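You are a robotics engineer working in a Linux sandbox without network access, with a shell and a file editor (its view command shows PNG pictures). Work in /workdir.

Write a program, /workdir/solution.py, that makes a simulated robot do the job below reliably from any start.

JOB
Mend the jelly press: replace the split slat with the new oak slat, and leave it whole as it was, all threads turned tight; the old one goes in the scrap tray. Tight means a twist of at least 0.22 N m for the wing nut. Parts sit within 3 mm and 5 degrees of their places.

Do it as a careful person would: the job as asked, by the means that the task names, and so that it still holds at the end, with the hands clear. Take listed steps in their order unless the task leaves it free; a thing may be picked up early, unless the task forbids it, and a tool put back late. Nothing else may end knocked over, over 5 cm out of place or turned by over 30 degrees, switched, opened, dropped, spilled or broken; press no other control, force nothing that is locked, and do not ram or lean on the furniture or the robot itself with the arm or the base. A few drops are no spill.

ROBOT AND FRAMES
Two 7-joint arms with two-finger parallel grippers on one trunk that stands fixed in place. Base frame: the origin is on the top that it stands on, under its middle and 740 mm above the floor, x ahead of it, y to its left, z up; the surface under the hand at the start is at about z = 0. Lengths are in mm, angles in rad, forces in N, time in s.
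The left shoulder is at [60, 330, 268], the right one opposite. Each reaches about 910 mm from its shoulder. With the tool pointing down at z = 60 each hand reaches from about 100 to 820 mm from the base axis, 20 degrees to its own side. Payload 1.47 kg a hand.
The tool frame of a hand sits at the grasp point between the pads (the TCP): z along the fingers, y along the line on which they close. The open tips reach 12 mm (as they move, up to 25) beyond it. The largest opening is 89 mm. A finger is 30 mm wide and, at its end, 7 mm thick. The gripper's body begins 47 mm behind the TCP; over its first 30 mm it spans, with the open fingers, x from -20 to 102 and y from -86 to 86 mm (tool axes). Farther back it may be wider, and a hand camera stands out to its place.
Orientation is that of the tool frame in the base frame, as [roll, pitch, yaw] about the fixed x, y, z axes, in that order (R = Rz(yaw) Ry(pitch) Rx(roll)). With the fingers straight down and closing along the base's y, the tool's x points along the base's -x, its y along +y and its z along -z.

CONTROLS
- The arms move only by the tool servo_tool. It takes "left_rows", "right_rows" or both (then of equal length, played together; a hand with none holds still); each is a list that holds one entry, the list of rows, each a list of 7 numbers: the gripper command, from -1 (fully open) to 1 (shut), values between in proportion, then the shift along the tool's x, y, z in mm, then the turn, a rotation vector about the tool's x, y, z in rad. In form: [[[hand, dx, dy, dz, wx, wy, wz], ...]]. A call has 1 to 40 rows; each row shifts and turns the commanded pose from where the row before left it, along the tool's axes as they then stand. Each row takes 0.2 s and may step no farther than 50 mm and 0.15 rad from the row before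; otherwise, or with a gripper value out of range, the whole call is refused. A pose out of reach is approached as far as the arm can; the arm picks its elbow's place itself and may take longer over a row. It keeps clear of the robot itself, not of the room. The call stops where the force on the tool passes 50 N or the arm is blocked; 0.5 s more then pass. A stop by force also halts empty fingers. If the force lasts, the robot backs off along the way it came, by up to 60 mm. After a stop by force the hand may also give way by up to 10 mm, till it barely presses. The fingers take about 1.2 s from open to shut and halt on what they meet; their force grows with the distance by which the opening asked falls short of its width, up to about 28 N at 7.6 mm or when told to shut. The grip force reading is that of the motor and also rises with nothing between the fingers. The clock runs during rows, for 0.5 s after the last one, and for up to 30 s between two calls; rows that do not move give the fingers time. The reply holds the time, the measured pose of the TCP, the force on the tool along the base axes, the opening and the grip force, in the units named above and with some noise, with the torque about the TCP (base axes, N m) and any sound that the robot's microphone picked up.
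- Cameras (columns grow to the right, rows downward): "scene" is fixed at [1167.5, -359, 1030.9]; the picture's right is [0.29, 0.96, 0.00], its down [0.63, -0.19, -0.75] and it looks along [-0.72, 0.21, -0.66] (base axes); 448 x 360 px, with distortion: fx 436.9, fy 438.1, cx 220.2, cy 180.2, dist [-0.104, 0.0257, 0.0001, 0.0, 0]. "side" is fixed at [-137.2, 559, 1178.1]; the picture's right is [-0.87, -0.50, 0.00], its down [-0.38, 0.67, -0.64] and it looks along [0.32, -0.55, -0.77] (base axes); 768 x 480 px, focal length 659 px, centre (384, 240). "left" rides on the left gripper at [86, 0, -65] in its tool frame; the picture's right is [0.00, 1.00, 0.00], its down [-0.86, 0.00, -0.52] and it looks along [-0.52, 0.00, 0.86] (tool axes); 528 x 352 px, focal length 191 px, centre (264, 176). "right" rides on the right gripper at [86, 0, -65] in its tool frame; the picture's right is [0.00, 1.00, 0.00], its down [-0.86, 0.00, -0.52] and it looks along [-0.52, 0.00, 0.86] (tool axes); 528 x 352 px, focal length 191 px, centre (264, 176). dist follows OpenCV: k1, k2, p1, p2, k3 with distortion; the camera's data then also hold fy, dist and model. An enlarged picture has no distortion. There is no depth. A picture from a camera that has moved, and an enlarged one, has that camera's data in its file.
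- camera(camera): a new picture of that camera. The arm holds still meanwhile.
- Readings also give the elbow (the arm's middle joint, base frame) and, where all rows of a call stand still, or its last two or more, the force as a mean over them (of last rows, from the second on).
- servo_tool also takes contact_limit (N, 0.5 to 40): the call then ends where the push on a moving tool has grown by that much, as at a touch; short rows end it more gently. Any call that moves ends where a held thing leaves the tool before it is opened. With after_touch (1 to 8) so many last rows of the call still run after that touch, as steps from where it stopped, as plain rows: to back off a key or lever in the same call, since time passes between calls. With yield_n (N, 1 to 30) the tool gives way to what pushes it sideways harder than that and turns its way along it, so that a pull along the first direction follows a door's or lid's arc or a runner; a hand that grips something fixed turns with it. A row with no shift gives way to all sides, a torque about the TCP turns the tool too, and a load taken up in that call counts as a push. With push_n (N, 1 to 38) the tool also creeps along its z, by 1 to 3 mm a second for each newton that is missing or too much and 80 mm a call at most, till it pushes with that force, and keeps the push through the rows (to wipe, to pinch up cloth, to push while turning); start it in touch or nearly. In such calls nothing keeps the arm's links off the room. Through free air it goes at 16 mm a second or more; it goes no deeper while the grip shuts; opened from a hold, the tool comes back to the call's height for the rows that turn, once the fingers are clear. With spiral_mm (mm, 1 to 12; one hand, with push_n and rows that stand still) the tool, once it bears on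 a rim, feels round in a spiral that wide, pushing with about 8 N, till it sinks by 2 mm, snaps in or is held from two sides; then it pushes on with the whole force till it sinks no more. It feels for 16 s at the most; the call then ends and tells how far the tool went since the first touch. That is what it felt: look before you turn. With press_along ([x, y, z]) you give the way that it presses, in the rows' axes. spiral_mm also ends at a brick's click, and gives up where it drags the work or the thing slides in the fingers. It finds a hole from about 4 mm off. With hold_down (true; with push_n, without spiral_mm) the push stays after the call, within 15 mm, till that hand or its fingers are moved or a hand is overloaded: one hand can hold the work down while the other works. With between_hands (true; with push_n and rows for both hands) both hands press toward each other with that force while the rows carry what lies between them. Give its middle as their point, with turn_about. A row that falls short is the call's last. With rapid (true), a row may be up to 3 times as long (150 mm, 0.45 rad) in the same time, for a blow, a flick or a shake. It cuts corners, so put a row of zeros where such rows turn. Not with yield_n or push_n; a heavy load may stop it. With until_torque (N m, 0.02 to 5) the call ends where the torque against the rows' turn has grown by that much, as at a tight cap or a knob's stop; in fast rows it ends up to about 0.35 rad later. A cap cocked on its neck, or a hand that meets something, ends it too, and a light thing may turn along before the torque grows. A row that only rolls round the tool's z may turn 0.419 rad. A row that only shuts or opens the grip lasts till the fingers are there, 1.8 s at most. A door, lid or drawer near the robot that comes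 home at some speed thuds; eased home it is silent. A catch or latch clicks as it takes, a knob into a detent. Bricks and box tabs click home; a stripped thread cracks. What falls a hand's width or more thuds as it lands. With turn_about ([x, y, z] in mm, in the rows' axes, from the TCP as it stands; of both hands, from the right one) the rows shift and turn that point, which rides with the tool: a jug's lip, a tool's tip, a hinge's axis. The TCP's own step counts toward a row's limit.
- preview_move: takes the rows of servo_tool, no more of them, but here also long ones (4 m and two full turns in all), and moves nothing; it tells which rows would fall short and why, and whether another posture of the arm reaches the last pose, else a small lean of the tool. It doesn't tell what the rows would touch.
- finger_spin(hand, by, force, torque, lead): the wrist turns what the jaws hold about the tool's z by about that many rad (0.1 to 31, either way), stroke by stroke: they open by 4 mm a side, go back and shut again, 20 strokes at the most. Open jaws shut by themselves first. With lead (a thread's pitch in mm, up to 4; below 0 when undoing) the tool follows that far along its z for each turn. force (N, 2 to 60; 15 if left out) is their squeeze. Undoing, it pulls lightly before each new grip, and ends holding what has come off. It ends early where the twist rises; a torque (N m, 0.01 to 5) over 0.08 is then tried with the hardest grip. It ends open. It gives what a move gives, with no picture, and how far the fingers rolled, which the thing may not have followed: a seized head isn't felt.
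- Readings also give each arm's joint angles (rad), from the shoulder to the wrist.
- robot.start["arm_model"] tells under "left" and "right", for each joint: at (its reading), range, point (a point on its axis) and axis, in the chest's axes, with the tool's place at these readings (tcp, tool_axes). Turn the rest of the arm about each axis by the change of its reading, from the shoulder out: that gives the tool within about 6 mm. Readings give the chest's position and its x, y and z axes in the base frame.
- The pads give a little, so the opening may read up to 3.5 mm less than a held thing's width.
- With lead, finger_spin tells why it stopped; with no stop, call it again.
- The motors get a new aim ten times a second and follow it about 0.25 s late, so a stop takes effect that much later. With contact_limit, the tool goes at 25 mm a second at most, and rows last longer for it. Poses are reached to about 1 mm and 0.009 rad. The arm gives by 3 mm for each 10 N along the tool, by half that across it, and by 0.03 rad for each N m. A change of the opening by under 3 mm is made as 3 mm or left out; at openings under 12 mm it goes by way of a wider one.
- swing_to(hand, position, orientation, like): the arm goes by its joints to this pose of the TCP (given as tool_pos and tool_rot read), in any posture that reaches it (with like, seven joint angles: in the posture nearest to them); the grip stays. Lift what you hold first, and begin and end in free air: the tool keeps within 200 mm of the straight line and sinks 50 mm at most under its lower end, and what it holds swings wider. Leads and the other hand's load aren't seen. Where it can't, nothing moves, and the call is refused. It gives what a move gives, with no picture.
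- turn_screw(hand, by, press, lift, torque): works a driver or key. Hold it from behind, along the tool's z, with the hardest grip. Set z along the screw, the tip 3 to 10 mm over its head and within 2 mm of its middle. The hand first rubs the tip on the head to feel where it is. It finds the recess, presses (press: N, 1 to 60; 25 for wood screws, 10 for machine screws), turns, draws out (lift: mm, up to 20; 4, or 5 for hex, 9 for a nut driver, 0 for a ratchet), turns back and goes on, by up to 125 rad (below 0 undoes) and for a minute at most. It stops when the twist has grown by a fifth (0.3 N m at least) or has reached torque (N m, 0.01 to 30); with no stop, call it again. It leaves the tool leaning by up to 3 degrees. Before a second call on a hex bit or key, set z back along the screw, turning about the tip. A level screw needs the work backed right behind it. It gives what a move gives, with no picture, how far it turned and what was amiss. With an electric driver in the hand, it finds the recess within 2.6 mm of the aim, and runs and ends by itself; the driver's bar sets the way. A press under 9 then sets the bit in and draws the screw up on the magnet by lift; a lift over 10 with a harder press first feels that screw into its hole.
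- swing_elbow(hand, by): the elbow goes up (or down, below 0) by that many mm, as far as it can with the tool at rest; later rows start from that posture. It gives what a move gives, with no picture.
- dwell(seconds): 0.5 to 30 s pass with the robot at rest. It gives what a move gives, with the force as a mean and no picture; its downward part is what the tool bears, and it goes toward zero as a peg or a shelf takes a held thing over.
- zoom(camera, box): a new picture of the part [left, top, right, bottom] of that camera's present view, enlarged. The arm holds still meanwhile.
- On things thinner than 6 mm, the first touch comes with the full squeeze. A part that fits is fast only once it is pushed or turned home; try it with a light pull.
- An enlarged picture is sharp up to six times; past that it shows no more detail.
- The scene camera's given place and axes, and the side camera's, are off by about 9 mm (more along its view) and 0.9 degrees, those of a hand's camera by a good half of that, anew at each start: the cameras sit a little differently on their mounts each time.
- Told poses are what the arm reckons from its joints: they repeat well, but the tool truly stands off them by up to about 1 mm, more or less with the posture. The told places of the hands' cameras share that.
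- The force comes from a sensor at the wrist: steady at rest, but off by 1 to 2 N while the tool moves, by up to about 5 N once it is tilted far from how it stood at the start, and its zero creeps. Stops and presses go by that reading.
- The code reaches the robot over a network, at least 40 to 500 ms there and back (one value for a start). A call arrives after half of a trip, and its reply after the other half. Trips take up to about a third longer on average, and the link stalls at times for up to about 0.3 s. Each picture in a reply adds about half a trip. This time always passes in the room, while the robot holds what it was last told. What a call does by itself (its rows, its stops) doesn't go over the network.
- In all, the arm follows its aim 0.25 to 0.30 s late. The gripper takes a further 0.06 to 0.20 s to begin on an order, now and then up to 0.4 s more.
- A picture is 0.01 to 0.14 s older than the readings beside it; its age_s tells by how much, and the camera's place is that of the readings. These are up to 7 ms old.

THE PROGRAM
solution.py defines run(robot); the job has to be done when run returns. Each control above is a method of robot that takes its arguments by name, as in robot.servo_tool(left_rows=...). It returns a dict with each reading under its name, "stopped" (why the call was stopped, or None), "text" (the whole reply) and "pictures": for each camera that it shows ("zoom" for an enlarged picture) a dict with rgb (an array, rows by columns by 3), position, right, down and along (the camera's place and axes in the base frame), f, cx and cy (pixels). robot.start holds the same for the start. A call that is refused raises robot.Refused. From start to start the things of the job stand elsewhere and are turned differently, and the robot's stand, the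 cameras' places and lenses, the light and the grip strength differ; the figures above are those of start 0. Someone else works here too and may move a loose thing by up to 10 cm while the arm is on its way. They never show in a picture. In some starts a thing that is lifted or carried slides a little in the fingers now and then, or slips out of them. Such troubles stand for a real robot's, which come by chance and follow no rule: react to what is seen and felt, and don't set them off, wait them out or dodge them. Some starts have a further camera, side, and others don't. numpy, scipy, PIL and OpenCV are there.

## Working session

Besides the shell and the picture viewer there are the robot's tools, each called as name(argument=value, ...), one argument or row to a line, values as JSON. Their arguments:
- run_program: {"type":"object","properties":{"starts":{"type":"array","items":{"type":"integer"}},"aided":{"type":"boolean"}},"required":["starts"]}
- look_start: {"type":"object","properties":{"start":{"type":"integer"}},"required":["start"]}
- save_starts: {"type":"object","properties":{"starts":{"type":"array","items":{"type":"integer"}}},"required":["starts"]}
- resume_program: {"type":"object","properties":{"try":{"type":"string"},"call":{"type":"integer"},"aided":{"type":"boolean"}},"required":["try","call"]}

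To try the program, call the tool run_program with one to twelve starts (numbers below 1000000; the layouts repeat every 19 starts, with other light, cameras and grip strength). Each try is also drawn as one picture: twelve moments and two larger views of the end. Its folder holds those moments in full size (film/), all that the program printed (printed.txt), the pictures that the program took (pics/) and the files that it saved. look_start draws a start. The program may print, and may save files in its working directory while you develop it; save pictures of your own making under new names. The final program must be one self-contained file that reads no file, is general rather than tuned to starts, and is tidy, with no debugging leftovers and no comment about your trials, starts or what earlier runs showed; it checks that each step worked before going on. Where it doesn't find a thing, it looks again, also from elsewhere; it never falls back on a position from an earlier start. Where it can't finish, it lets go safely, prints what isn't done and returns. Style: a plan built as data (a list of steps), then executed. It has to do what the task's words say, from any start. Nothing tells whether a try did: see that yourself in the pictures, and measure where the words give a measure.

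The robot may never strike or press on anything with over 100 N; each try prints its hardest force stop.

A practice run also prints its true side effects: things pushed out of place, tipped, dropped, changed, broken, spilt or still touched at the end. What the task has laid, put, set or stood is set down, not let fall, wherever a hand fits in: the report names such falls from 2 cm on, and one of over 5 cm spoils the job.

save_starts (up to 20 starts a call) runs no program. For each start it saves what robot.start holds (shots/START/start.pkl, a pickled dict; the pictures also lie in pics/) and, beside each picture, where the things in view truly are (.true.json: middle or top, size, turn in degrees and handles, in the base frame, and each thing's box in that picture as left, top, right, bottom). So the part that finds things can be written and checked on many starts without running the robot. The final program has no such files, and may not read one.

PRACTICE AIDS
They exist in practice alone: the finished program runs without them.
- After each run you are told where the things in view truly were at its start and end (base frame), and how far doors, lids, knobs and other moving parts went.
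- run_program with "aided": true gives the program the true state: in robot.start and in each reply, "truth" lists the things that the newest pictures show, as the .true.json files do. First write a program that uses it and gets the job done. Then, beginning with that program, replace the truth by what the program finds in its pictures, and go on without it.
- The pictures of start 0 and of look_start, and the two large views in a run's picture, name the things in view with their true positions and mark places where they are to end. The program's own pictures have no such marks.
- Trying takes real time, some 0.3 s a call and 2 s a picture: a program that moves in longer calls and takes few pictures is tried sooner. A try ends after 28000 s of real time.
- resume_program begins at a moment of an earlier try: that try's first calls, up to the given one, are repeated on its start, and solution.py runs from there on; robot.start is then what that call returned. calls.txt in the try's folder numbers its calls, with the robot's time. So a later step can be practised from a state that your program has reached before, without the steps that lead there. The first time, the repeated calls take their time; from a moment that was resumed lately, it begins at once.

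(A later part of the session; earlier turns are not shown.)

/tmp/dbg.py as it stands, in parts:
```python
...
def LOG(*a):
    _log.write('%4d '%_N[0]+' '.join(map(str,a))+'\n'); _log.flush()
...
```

run_program(
  starts=[312,313,314,315,316,317,318,319,320,321,322,323],
)

```text
start 312: the program ran to its end; ended at 1042 s after 647 calls; force stops 0; side effects: none; picture: runs/069_start312/film.png
truly, at the start (base frame, mm): jelly press base middle [289.0, 125.0, 109.0], turned -119.0 degrees; oak slat middle [202.0, -123.0, 52.0], turned -99.0 degrees; oak slat middle [243.0, 119.0, 68.0], turned -83.0 degrees; oak slat middle [256.0, 94.0, 68.0], turned -47.0 degrees; oak slat middle [309.0, 84.0, 68.0], turned 25.0 degrees; oak slat middle [329.0, 103.0, 68.0], turned 61.0 degrees; oak slat middle [335.0, 131.0, 68.0], turned 97.0 degrees; oak slat middle [322.0, 157.0, 68.0], turned 133.0 degrees; cage hoop middle [289.0, 125.0, 104.0], turned -119.0 degrees; filling collar middle [289.0, 125.0, 123.0], turned -119.0 degrees; press yoke middle [289.0, 125.0, 183.0], turned -119.0 degrees; wing nut middle [331.0, 202.0, 202.0], turned -119.0 degrees; wing nut middle [247.0, 49.0, 202.0], turned -119.0 degrees; scrap tray inside top [309.0, -110.0, 16.0], turned -145.0 degrees
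truly, at the end (base frame, mm): jelly press base middle [288.0, 125.0, 109.0], turned -119.0 degrees; oak slat middle [248.0, 148.0, 68.0], turned -118.0 degrees; oak slat middle [242.0, 120.0, 68.0], turned -83.0 degrees; oak slat middle [255.0, 94.0, 68.0], turned -47.0 degrees; oak slat middle [308.0, 84.0, 68.0], turned 25.0 degrees; oak slat middle [329.0, 103.0, 68.0], turned 61.0 degrees; oak slat middle [334.0, 131.0, 68.0], turned 97.0 degrees; oak slat middle [322.0, 157.0, 68.0], turned 133.0 degrees; cage hoop middle [288.0, 126.0, 104.0], turned -118.0 degrees; filling collar middle [289.0, 125.0, 123.0], turned -119.0 degrees; press yoke middle [288.0, 125.0, 183.0], turned -119.0 degrees; wing nut middle [330.0, 202.0, 202.0], turned 116.0 degrees; wing nut middle [246.0, 49.0, 202.0], turned 118.0 degrees; split slat middle [310.0, -110.0, 27.0], turned -37.0 degrees; scrap tray inside top [309.0, -110.0, 16.0], turned -145.0 degrees; press board middle [292.0, 65.0, 14.0], turned -99.0 degrees

start 313: the program ran to its end; ended at 1097 s after 664 calls; force stops 0; side effects: none; picture: runs/069_start313/film.png
truly, at the start (base frame, mm): jelly press base middle [294.0, 107.0, 109.0], turned -113.0 degrees; oak slat middle [251.0, -208.0, 52.0], turned -85.0 degrees; oak slat middle [250.0, 97.0, 68.0], turned -77.0 degrees; oak slat middle [264.0, 72.0, 68.0], turned -41.0 degrees; oak slat middle [291.0, 61.0, 68.0], turned -5.0 degrees; oak slat middle [318.0, 68.0, 68.0], turned 31.0 degrees; oak slat middle [337.0, 89.0, 68.0], turned 67.0 degrees; oak slat middle [339.0, 118.0, 68.0], turned 103.0 degrees; oak slat middle [298.0, 153.0, 68.0], turned 175.0 degrees; oak slat middle [271.0, 146.0, 68.0], turned -149.0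 degrees; cage hoop middle [294.0, 107.0, 104.0], turned -113.0 degrees; filling collar middle [294.0, 107.0, 123.0], turned -113.0 degrees; press yoke middle [294.0, 107.0, 183.0], turned -113.0 degrees; wing nut middle [328.0, 187.0, 202.0], turned -113.0 degrees; wing nut middle [261.0, 27.0, 202.0], turned -113.0 degrees; split slat middle [252.0, 125.0, 68.0], turned -113.0 degrees
truly, at the end (base frame, mm): jelly press base middle [294.0, 109.0, 109.0], turned -113.0 degrees; oak slat middle [252.0, 127.0, 68.0], turned -113.0 degrees; oak slat middle [249.0, 99.0, 68.0], turned -77.0 degrees; oak slat middle [264.0, 75.0, 68.0], turned -41.0 degrees; oak slat middle [290.0, 63.0, 68.0], turned -5.0 degrees; oak slat middle [318.0, 70.0, 68.0], turned 31.0 degrees; oak slat middle [337.0, 91.0, 68.0], turned 67.0 degrees; oak slat middle [339.0, 120.0, 68.0], turned 103.0 degrees; oak slat middle [298.0, 155.0, 68.0], turned 175.0 degrees; oak slat middle [271.0, 148.0, 68.0], turned -149.0 degrees; cage hoop middle [294.0, 110.0, 104.0], turned -112.0 degrees; filling collar middle [295.0, 110.0, 123.0], turned -109.0 degrees; press yoke middle [295.0, 110.0, 183.0], turned -113.0 degrees; wing nut middle [328.0, 189.0, 202.0], turned 113.0 degrees; wing nut middle [260.0, 29.0, 202.0], turned 112.0 degrees; split slat middle [383.0, -144.0, 27.0], turned -143.0 degrees

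start 314: the program ran to its end; ended at 1178 s after 745 calls; force stops 0; side effects: none; picture: runs/069_start314/film.png
truly, at the start (base frame, mm): jelly press base middle [228.0, -81.0, 109.0], turned -65.0 degrees; oak slat middle [222.0, -375.0, 52.0], turned -87.0 degrees; oak slat middle [205.0, -121.0, 68.0], turned -29.0 degrees; oak slat middle [233.0, -127.0, 68.0], turned 7.0 degrees; oak slat middle [259.0, -115.0, 68.0], turned 43.0 degrees; oak slat middle [273.0, -90.0, 68.0], turned 79.0 degrees; oak slat middle [270.0, -62.0, 68.0], turned 115.0 degrees; oak slat middle [251.0, -41.0, 68.0], turned 151.0 degrees; oak slat middle [223.0, -35.0, 68.0], turned -173.0 degrees; oak slat middle [197.0, -47.0, 68.0], turned -137.0 degrees; oak slat middle [183.0, -72.0, 68.0], turned -101.0 degrees; cage hoop middle [228.0, -81.0, 104.0], turned -65.0 degrees; filling collar middle [228.0, -81.0, 123.0], turned -65.0 degrees; press yoke middle [228.0, -81.0, 183.0], turned -65.0 degrees; wing nut middle [192.0, -2.0, 202.0], turned -65.0 degrees; wing nut middle [264.0, -160.0, 202.0], turned -65.0 degrees
truly, at the end (base frame, mm): jelly press base middle [229.0, -80.0, 109.0], turned -65.0 degrees; oak slat middle [188.0, -99.0, 68.0], turned -65.0 degrees; oak slat middle [261.0, -114.0, 68.0], turned 43.0 degrees; oak slat middle [274.0, -89.0, 68.0], turned 79.0 degrees; oak slat middle [271.0, -61.0, 68.0], turned 114.0 degrees; oak slat middle [252.0, -41.0, 68.0], turned 151.0 degrees; oak slat middle [224.0, -34.0, 68.0], turned -173.0 degrees; oak slat middle [198.0, -46.0, 68.0], turned -137.0 degrees; oak slat middle [184.0, -71.0, 68.0], turned -101.0 degrees; cage hoop middle [230.0, -80.0, 104.0], turned -66.0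 degrees; filling collar middle [230.0, -80.0, 123.0], turned -65.0 degrees; press yoke middle [230.0, -79.0, 183.0], turned -66.0 degrees; wing nut middle [193.0, -1.0, 202.0], turned -56.0 degrees; wing nut middle [265.0, -159.0, 202.0], turned 75.0 degrees; split slat middle [332.0, -352.0, 27.0], turned 58.0 degrees; scrap tray inside top [331.0, -352.0, 16.0], turned 126.0 degrees
first wing nut: it slipped out of the fingers

start 315: the program ran to its end; ended at 1121 s after 685 calls; force stops 0; side effects: none; picture: runs/069_start315/film.png
truly, at the start (base frame, mm): jelly press base middle [349.0, -18.0, 109.0], turned -72.0 degrees; oak slat middle [310.0, -172.0, 52.0], turned -90.0 degrees; oak slat middle [321.0, -55.0, 68.0], turned -36.0 degrees; oak slat middle [348.0, -64.0, 68.0], turned 0.0 degrees; oak slat middle [375.0, -56.0, 68.0], turned 36.0 degrees; oak slat middle [392.0, -33.0, 68.0], turned 72.0 degrees; oak slat middle [392.0, -4.0, 68.0], turned 108.0 degrees; oak slat middle [376.0, 19.0, 68.0], turned 144.0 degrees; oak slat middle [349.0, 28.0, 68.0], turned 180.0 degrees; oak slat middle [322.0, 19.0, 68.0], turned -144.0 degrees; oak slat middle [305.0, -4.0, 68.0], turned -108.0 degrees; cage hoop middle [349.0, -18.0, 104.0], turned -72.0 degrees; filling collar middle [349.0, -18.0, 123.0], turned -72.0 degrees; press yoke middle [349.0, -18.0, 183.0], turned -72.0 degrees; wing nut middle [322.0, 65.0, 202.0], turned -72.0 degrees; wing nut middle [375.0, -101.0, 202.0], turned -72.0 degrees
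truly, at the end (base frame, mm): jelly press base middle [350.0, -17.0, 109.0], turned -72.0 degrees; oak slat middle [306.0, -31.0, 68.0], turned -72.0 degrees; oak slat middle [377.0, -55.0, 68.0], turned 36.0 degrees; oak slat middle [394.0, -32.0, 68.0], turned 72.0 degrees; oak slat middle [394.0, -3.0, 68.0], turned 108.0 degrees; oak slat middle [377.0, 20.0, 68.0], turned 144.0 degrees; oak slat middle [350.0, 29.0, 68.0], turned 179.0 degrees; oak slat middle [323.0, 20.0, 68.0], turned -144.0 degrees; oak slat middle [307.0, -3.0, 68.0], turned -108.0 degrees; cage hoop middle [351.0, -17.0, 104.0], turned -73.0 degrees; filling collar middle [351.0, -17.0, 123.0], turned -73.0 degrees; press yoke middle [351.0, -17.0, 183.0], turned -72.0 degrees; wing nut middle [324.0, 66.0, 202.0], turned 111.0 degrees; wing nut middle [376.0, -100.0, 202.0], turned 88.0 degrees; split slat middle [425.0, -230.0, 27.0], turned 37.0 degrees; scrap tray inside top [423.0, -233.0, 16.0], turned -90.0 degrees
yoke: it slipped out of the fingers

start 316: the program ran to its end; ended at 1006 s after 640 calls; force stops 0; side effects: none; picture: runs/069_start316/film.png
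truly, at the start (base frame, mm): jelly press base middle [275.0, 24.0, 109.0], turned -76.0 degrees; oak slat middle [271.0, -263.0, 52.0], turned -85.0 degrees; oak slat middle [246.0, -11.0, 68.0], turned -40.0 degrees; oak slat middle [272.0, -22.0, 68.0], turned -4.0 degrees; oak slat middle [300.0, -15.0, 68.0], turned 32.0 degrees; oak slat middle [318.0, 7.0, 68.0], turned 68.0 degrees; oak slat middle [320.0, 35.0, 68.0], turned 104.0 degrees; oak slat middle [305.0, 59.0, 68.0], turned 140.0 degrees; oak slat middle [278.0, 70.0, 68.0], turned 176.0 degrees; oak slat middle [232.0, 41.0, 68.0], turned -112.0 degrees; cage hoop middle [275.0, 24.0, 104.0], turned -76.0 degrees; filling collar middle [275.0, 24.0, 123.0], turned -76.0 degrees; press yoke middle [275.0, 24.0, 183.0], turned -76.0 degrees; wing nut middle [254.0, 108.0, 202.0], turned -76.0 degrees; wing nut middle [296.0, -60.0, 202.0], turned -76.0 degrees; split slat middle [230.0, 13.0, 68.0], turned -76.0 degrees
truly, at the end (base frame, mm): jelly press base middle [275.0, 23.0, 109.0], turned -76.0 degrees; oak slat middle [231.0, 11.0, 68.0], turned -76.0 degrees; oak slat middle [246.0, -13.0, 68.0], turned -40.0 degrees; oak slat middle [272.0, -23.0, 68.0], turned -4.0 degrees; oak slat middle [300.0, -16.0, 68.0], turned 32.0 degrees; oak slat middle [318.0, 5.0, 68.0], turned 68.0 degrees; oak slat middle [320.0, 34.0, 68.0], turned 104.0 degrees; oak slat middle [305.0, 58.0, 68.0], turned 140.0 degrees; oak slat middle [279.0, 69.0, 68.0], turned 176.0 degrees; cage hoop middle [276.0, 23.0, 104.0], turned -77.0 degrees; filling collar middle [276.0, 23.0, 123.0], turned -76.0 degrees; press yoke middle [276.0, 23.0, 183.0], turned -76.0 degrees; wing nut middle [254.0, 107.0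, 202.0], turned -66.0 degrees; wing nut middle [296.0, -62.0, 202.0], turned -80.0 degrees; split slat middle [373.0, -229.0, 27.0], turned -16.0 degrees; scrap tray inside top [373.0, -231.0, 16.0], turned 154.0 degrees

start 317: the program ran to its end; ended at 1282 s after 650 calls; force stops 0; side effects: none; picture: runs/069_start317/film.png
truly, at the start (base frame, mm): jelly press base middle [316.0, 100.0, 109.0], turned -94.0 degrees; oak slat middle [274.0, -272.0, 52.0], turned -93.0 degrees; oak slat middle [277.0, 75.0, 68.0], turned -58.0 degrees; oak slat middle [299.0, 57.0, 68.0], turned -22.0 degrees; oak slat middle [327.0, 55.0, 68.0], turned 14.0 degrees; oak slat middle [351.0, 70.0, 68.0], turned 50.0 degrees; oak slat middle [362.0, 97.0, 68.0], turned 86.0 degrees; oak slat middle [355.0, 124.0, 68.0], turned 122.0 degrees; oak slat middle [305.0, 145.0, 68.0], turned -166.0 degrees; oak slat middle [281.0, 129.0, 68.0], turned -130.0 degrees; cage hoop middle [316.0, 100.0, 104.0], turned -94.0 degrees; filling collar middle [316.0, 100.0, 123.0], turned -94.0 degrees; press yoke middle [316.0, 100.0, 183.0], turned -94.0 degrees; wing nut middle [322.0, 187.0, 202.0], turned -94.0 degrees; wing nut middle [310.0, 13.0, 202.0], turned -94.0 degrees; split slat middle [270.0, 103.0, 68.0], turned -94.0 degrees
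truly, at the end (base frame, mm): jelly press base middle [316.0, 99.0, 109.0], turned -94.0 degrees; oak slat middle [270.0, 102.0, 68.0], turned -94.0 degrees; oak slat middle [277.0, 74.0, 68.0], turned -58.0 degrees; oak slat middle [327.0, 54.0, 68.0], turned 14.0 degrees; oak slat middle [351.0, 69.0, 68.0], turned 50.0 degrees; oak slat middle [362.0, 95.0, 68.0], turned 86.0 degrees; oak slat middle [355.0, 123.0, 68.0], turned 122.0 degrees; oak slat middle [305.0, 143.0, 68.0], turned -166.0 degrees; oak slat middle [281.0, 128.0, 68.0], turned -130.0 degrees; cage hoop middle [316.0, 99.0, 104.0], turned -94.0 degrees; filling collar middle [316.0, 98.0, 123.0], turned -94.0 degrees; press yoke middle [317.0, 99.0, 183.0], turned -94.0 degrees; wing nut middle [322.0, 185.0, 202.0], turned -61.0 degrees; wing nut middle [310.0, 12.0, 202.0], turned 105.0 degrees; split slat middle [368.0, -230.0, 27.0], turned -45.0 degrees; scrap tray inside top [367.0, -232.0, 16.0], turned 79.0 degrees
second wing nut: the second wing nut was not where it had been

start 318: the program ran to its end; ended at 1216 s after 656 calls; force stops 0; side effects: none; picture: runs/069_start318/film.png
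truly, at the start (base frame, mm): jelly press base middle [306.0, 51.0, 109.0], turned -81.0 degrees; oak slat middle [273.0, -217.0, 52.0], turned -88.0 degrees; oak slat middle [273.0, 18.0, 68.0], turned -45.0 degrees; oak slat middle [298.0, 5.0, 68.0], turned -9.0 degrees; oak slat middle [326.0, 9.0, 68.0], turned 27.0 degrees; oak slat middle [347.0, 29.0, 68.0], turned 63.0 degrees; oak slat middle [351.0, 57.0, 68.0], turned 99.0 degrees; oak slat middle [339.0, 83.0, 68.0], turned 135.0 degrees; oak slat middle [265.0, 72.0, 68.0], turned -117.0 degrees; cage hoop middle [306.0, 51.0, 104.0], turned -81.0 degrees; filling collar middle [306.0, 51.0, 123.0], turned -81.0 degrees; press yoke middle [306.0, 51.0, 183.0], turned -81.0 degrees; wing nut middle [293.0, 137.0, 202.0], turned -81.0 degrees; wing nut middle [319.0, -35.0, 202.0], turned -81.0 degrees; split slat middle [260.0, 44.0, 68.0], turned -81.0 degrees; scrap tray inside top [379.0, -144.0, 16.0], turned 85.0 degrees
truly, at the end (base frame, mm): jelly press base middle [306.0, 52.0, 109.0], turned -82.0 degrees; oak slat middle [261.0, 45.0, 68.0], turned -82.0 degrees; oak slat middle [298.0, 7.0, 68.0], turned -10.0 degrees; oak slat middle [326.0, 11.0, 68.0], turned 27.0 degrees; oak slat middle [347.0, 31.0, 68.0], turned 62.0 degrees; oak slat middle [351.0, 59.0, 68.0], turned 98.0 degrees; oak slat middle [339.0, 84.0, 68.0], turned 134.0 degrees; oak slat middle [265.0, 73.0, 68.0], turned -118.0 degrees; cage hoop middle [306.0, 53.0, 104.0], turned -81.0 degrees; filling collar middle [306.0, 52.0, 123.0], turned -80.0 degrees; press yoke middle [306.0, 51.0, 183.0], turned -82.0 degrees; wing nut middle [293.0, 138.0, 202.0], turned 119.0 degrees; wing nut middle [319.0, -34.0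, 202.0], turned 107.0 degrees; split slat middle [378.0, -149.0, 27.0], turned -17.0 degrees; scrap tray inside top [379.0, -144.0, 16.0], turned 85.0 degrees; press board middle [327.0, -15.0, 14.0], turned -88.0 degrees

start 319: the program ran to its end; ended at 1198 s after 759 calls; force stops 0; side effects: none; picture: runs/069_start319/film.png
truly, at the start (base frame, mm): jelly press base middle [318.0, 62.0, 109.0], turned -143.0 degrees; oak slat middle [244.0, -305.0, 52.0], turned -91.0 degrees; oak slat middle [274.0, 76.0, 68.0], turned -107.0 degrees; oak slat middle [274.0, 47.0, 68.0], turned -71.0 degrees; oak slat middle [291.0, 24.0, 68.0], turned -35.0 degrees; oak slat middle [319.0, 16.0, 68.0], turned 1.0 degrees; oak slat middle [345.0, 25.0, 68.0], turned 37.0 degrees; oak slat middle [362.0, 49.0, 68.0], turned 73.0 degrees; oak slat middle [317.0, 108.0, 68.0], turned -179.0 degrees; cage hoop middle [318.0, 62.0, 104.0], turned -143.0 degrees; filling collar middle [318.0, 62.0, 123.0], turned -143.0 degrees; press yoke middle [318.0, 62.0, 183.0], turned -143.0 degrees; wing nut middle [387.0, 114.0, 202.0], turned -143.0 degrees; wing nut middle [248.0, 10.0, 202.0], turned -143.0 degrees; split slat middle [290.0, 99.0, 68.0], turned -143.0 degrees; scrap tray inside top [354.0, -291.0, 16.0], turned -92.0 degrees
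truly, at the end (base frame, mm): jelly press base middle [319.0, 62.0, 109.0], turned -143.0 degrees; oak slat middle [292.0, 98.0, 68.0], turned -143.0 degrees; oak slat middle [275.0, 75.0, 68.0], turned -107.0 degrees; oak slat middle [276.0, 47.0, 68.0], turned -71.0 degrees; oak slat middle [293.0, 24.0, 68.0], turned -35.0 degrees; oak slat middle [320.0, 15.0, 68.0], turned 1.0 degrees; oak slat middle [347.0, 25.0, 68.0], turned 37.0 degrees; oak slat middle [363.0, 48.0, 68.0], turned 73.0 degrees; oak slat middle [363.0, 77.0, 68.0], turned 109.0 degrees; oak slat middle [318.0, 108.0, 68.0], turned -180.0 degrees; cage hoop middle [319.0, 62.0, 104.0], turned -142.0 degrees; filling collar middle [319.0, 62.0, 123.0], turned -158.0 degrees; press yoke middle [320.0, 62.0, 183.0], turned -143.0 degrees; wing nut middle [389.0, 114.0, 202.0], turned -70.0 degrees; wing nut middle [249.0, 9.0, 202.0], turned -66.0 degrees; split slat middle [354.0, -292.0, 27.0], turned -106.0 degrees
first wing nut: it slipped out of the fingers
first wing nut: it slipped out of the fingers
first wing nut: the first wing nut was not where it had been

start 320: the program ran to its end; ended at 1057 s after 632 calls; force stops 0; side effects: none; picture: runs/069_start320/film.png
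truly, at the start (base frame, mm): jelly press base middle [391.0, -127.0, 109.0], turned -101.0 degrees; oak slat middle [328.0, -352.0, 52.0], turned -90.0 degrees; oak slat middle [350.0, -146.0, 68.0], turned -65.0 degrees; oak slat middle [369.0, -167.0, 68.0], turned -29.0 degrees; oak slat middle [397.0, -173.0, 68.0], turned 7.0 degrees; oak slat middle [422.0, -161.0, 68.0], turned 43.0 degrees; oak slat middle [436.0, -136.0, 68.0], turned 79.0 degrees; oak slat middle [414.0, -87.0, 68.0], turned 151.0 degrees; oak slat middle [386.0, -81.0, 68.0], turned -173.0 degrees; oak slat middle [360.0, -93.0, 68.0], turned -137.0 degrees; cage hoop middle [391.0, -127.0, 104.0], turned -101.0 degrees; filling collar middle [391.0, -127.0, 123.0], turned -101.0 degrees; press yoke middle [391.0, -127.0, 183.0], turned -101.0 degrees; wing nut middle [408.0, -42.0, 202.0], turned -101.0 degrees; wing nut middle [374.0, -212.0, 202.0], turned -101.0 degrees; split slat middle [346.0, -118.0, 68.0], turned -101.0 degrees
truly, at the end (base frame, mm): jelly press base middle [390.0, -128.0, 109.0], turned -101.0 degrees; oak slat middle [345.0, -119.0, 68.0], turned -101.0 degrees; oak slat middle [348.0, -147.0, 68.0], turned -66.0 degrees; oak slat middle [367.0, -168.0, 68.0], turned -29.0 degrees; oak slat middle [395.0, -173.0, 68.0], turned 7.0 degrees; oak slat middle [421.0, -161.0, 68.0], turned 43.0 degrees; oak slat middle [412.0, -87.0, 68.0], turned 151.0 degrees; oak slat middle [384.0, -82.0, 68.0], turned -173.0 degrees; oak slat middle [359.0, -94.0, 68.0], turned -137.0 degrees; cage hoop middle [390.0, -127.0, 104.0], turned -102.0 degrees; filling collar middle [391.0, -128.0, 123.0], turned -102.0 degrees; press yoke middle [391.0, -127.0, 183.0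], turned -101.0 degrees; wing nut middle [407.0, -42.0, 202.0], turned -84.0 degrees; wing nut middle [373.0, -213.0, 202.0], turned -107.0 degrees; split slat middle [432.0, -330.0, 27.0], turned 162.0 degrees; scrap tray inside top [431.0, -332.0, 16.0], turned -65.0 degrees

start 321: the program ran to its end; ended at 1011 s after 648 calls; force stops 0; side effects: none; picture: runs/069_start321/film.png
truly, at the start (base frame, mm): jelly press base middle [299.0, 126.0, 109.0], turned -114.0 degrees; oak slat middle [203.0, -156.0, 52.0], turned -93.0 degrees; oak slat middle [254.0, 116.0, 68.0], turned -78.0 degrees; oak slat middle [295.0, 80.0, 68.0], turned -6.0 degrees; oak slat middle [323.0, 86.0, 68.0], turned 30.0 degrees; oak slat middle [341.0, 108.0, 68.0], turned 66.0 degrees; oak slat middle [344.0, 136.0, 68.0], turned 102.0 degrees; oak slat middle [330.0, 160.0, 68.0], turned 138.0 degrees; oak slat middle [276.0, 166.0, 68.0], turned -150.0 degrees; cage hoop middle [299.0, 126.0, 104.0], turned -114.0 degrees; filling collar middle [299.0, 126.0, 123.0], turned -114.0 degrees; press yoke middle [299.0, 126.0, 183.0], turned -114.0 degrees; wing nut middle [334.0, 206.0, 202.0], turned -114.0 degrees; wing nut middle [264.0, 46.0, 202.0], turned -114.0 degrees; split slat middle [257.0, 145.0, 68.0], turned -114.0 degrees; scrap tray inside top [312.0, -224.0, 16.0], turned -93.0 degrees
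truly, at the end (base frame, mm): jelly press base middle [300.0, 125.0, 109.0], turned -114.0 degrees; oak slat middle [258.0, 145.0, 68.0], turned -114.0 degrees; oak slat middle [255.0, 116.0, 68.0], turned -78.0 degrees; oak slat middle [323.0, 86.0, 68.0], turned 30.0 degrees; oak slat middle [342.0, 107.0, 68.0], turned 66.0 degrees; oak slat middle [345.0, 135.0, 68.0], turned 102.0 degrees; oak slat middle [331.0, 160.0, 68.0], turned 138.0 degrees; oak slat middle [277.0, 165.0, 68.0], turned -150.0 degrees; cage hoop middle [300.0, 126.0, 104.0], turned -110.0 degrees; filling collar middle [301.0, 126.0, 123.0], turned -114.0 degrees; press yoke middle [301.0, 126.0, 183.0], turned -114.0 degrees; wing nut middle [335.0, 205.0, 202.0], turned 118.0 degrees; wing nut middle [265.0, 46.0, 202.0], turned 119.0 degrees; split slat middle [312.0, -224.0, 27.0], turned -156.0 degrees; scrap tray inside top [312.0, -224.0, 16.0], turned -93.0 degrees; press board middle [275.0, 40.0, 14.0], turned -93.0 degrees

start 322: the program ran to its end; ended at 1059 s after 651 calls; force stops 0; side effects: none; picture: runs/069_start322/film.png
truly, at the start (base frame, mm): jelly press base middle [350.0, 89.0, 109.0], turned -111.0 degrees; oak slat middle [296.0, -70.0, 52.0], turned -87.0 degrees; oak slat middle [306.0, 77.0, 68.0], turned -75.0 degrees; oak slat middle [321.0, 53.0, 68.0], turned -39.0 degrees; oak slat middle [347.0, 43.0, 68.0], turned -3.0 degrees; oak slat middle [375.0, 50.0, 68.0], turned 33.0 degrees; oak slat middle [393.0, 72.0, 68.0], turned 69.0 degrees; oak slat middle [395.0, 101.0, 68.0], turned 105.0 degrees; oak slat middle [325.0, 128.0, 68.0], turned -147.0 degrees; cage hoop middle [350.0, 89.0, 104.0], turned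 -111.0 degrees; filling collar middle [350.0, 89.0, 123.0], turned -111.0 degrees; press yoke middle [350.0, 89.0, 183.0], turned -111.0 degrees; wing nut middle [382.0, 170.0, 202.0], turned -111.0 degrees; wing nut middle [318.0, 8.0, 202.0], turned -111.0 degrees; split slat middle [307.0, 106.0, 68.0], turned -111.0 degrees; scrap tray inside top [410.0, -127.0, 16.0], turned -87.0 degrees
truly, at the end (base frame, mm): jelly press base middle [350.0, 89.0, 109.0], turned -112.0 degrees; oak slat middle [307.0, 106.0, 68.0], turned -112.0 degrees; oak slat middle [306.0, 78.0, 68.0], turned -76.0 degrees; oak slat middle [321.0, 54.0, 68.0], turned -40.0 degrees; oak slat middle [375.0, 50.0, 68.0], turned 32.0 degrees; oak slat middle [393.0, 72.0, 68.0], turned 68.0 degrees; oak slat middle [395.0, 101.0, 68.0], turned 104.0 degrees; oak slat middle [326.0, 128.0, 68.0], turned -148.0 degrees; cage hoop middle [350.0, 89.0, 104.0], turned -111.0 degrees; filling collar middle [350.0, 89.0, 123.0], turned -111.0 degrees; press yoke middle [351.0, 89.0, 183.0], turned -111.0 degrees; wing nut middle [382.0, 170.0, 202.0], turned 110.0 degrees; wing nut middle [318.0, 8.0, 202.0], turned 105.0 degrees; split slat middle [412.0, -126.0, 27.0], turned 95.0 degrees; scrap tray inside top [411.0, -127.0, 16.0], turned -87.0 degrees; press board middle [347.0, 133.0, 14.0], turned -87.0 degrees

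start 323: the program ran to its end; ended at 1069 s after 646 calls; force stops 0; side effects: none; picture: runs/069_start323/film.png
truly, at the start (base frame, mm): jelly press base middle [295.0, 53.0, 109.0], turned -115.0 degrees; oak slat middle [253.0, -267.0, 52.0], turned -89.0 degrees; oak slat middle [249.0, 44.0, 68.0], turned -79.0 degrees; oak slat middle [289.0, 7.0, 68.0], turned -7.0 degrees; oak slat middle [317.0, 12.0, 68.0], turned 29.0 degrees; oak slat middle [336.0, 33.0, 68.0], turned 65.0 degrees; oak slat middle [340.0, 61.0, 68.0], turned 101.0 degrees; oak slat middle [326.0, 86.0, 68.0], turned 137.0 degrees; oak slat middle [301.0, 98.0, 68.0], turned 173.0 degrees; oak slat middle [273.0, 93.0, 68.0], turned -151.0 degrees; cage hoop middle [295.0, 53.0, 104.0], turned -115.0 degrees; filling collar middle [295.0, 53.0, 123.0], turned -115.0 degrees; press yoke middle [295.0, 53.0, 183.0], turned -115.0 degrees; wing nut middle [332.0, 131.0, 202.0], turned -115.0 degrees; wing nut middle [257.0, -26.0, 202.0], turned -115.0 degrees; split slat middle [253.0, 72.0, 68.0], turned -115.0 degrees
truly, at the end (base frame, mm): jelly press base middle [294.0, 52.0, 109.0], turned -116.0 degrees; oak slat middle [252.0, 72.0, 68.0], turned -115.0 degrees; oak slat middle [248.0, 44.0, 68.0], turned -80.0 degrees; oak slat middle [287.0, 6.0, 68.0], turned -8.0 degrees; oak slat middle [316.0, 11.0, 68.0], turned 28.0 degrees; oak slat middle [335.0, 32.0, 68.0], turned 64.0 degrees; oak slat middle [339.0, 60.0, 68.0], turned 100.0 degrees; oak slat middle [325.0, 85.0, 68.0], turned 136.0 degrees; oak slat middle [300.0, 97.0, 68.0], turned 172.0 degrees; oak slat middle [272.0, 92.0, 68.0], turned -152.0 degrees; cage hoop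 middle [294.0, 52.0, 104.0], turned -116.0 degrees; filling collar middle [294.0, 52.0, 123.0], turned -114.0 degrees; press yoke middle [294.0, 51.0, 183.0], turned -115.0 degrees; wing nut middle [331.0, 130.0, 202.0], turned 110.0 degrees; wing nut middle [256.0, -27.0, 202.0], turned -69.0 degrees; split slat middle [348.0, -179.0, 27.0], turned -54.0 degrees
```

```bash
cd /workdir && cmp solution.py clean_069.py && echo same && python dev/lint.py; grep -c "open(\|truth\|LOG(" solution.py; grep -l "Stopped" runs/069_start*/printed.txt; head -30 solution.py
```

```text
same
0
"""Mend the jelly press: take it apart, swap the split slat for the new one, build it up again.

The right arm does the work. Parts are found by fitting their edges to pictures from the hand
camera, whose mount is first calibrated on the press. Lengths are in mm, angles in rad.
"""
import contextlib
import copy
import functools
import itertools
from collections import namedtuple

import cv2
import numpy as np
from scipy.optimize import least_squares
from scipy.spatial import cKDTree
from scipy.spatial.transform import Rotation

deg = np.radians
UP = np.array([0.0, 0.0, 1.0])


class Trouble(Exception):
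    """A step did not go as planned."""


class Dropped(Trouble):
    """The held thing has left the fingers."""


class Lost(Exception):
```

View /workdir/runs/069_start319/film.png

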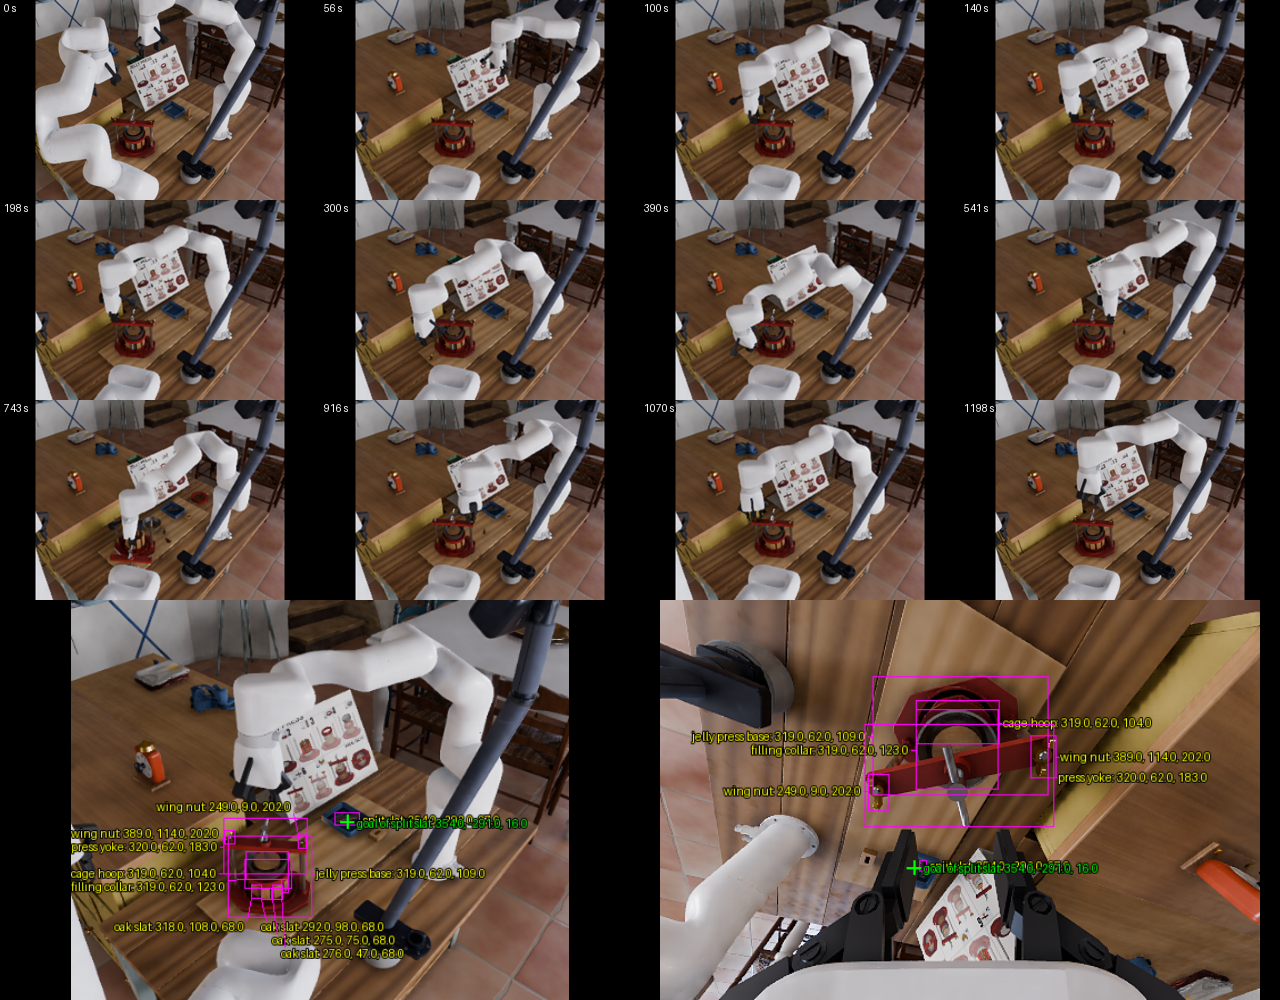

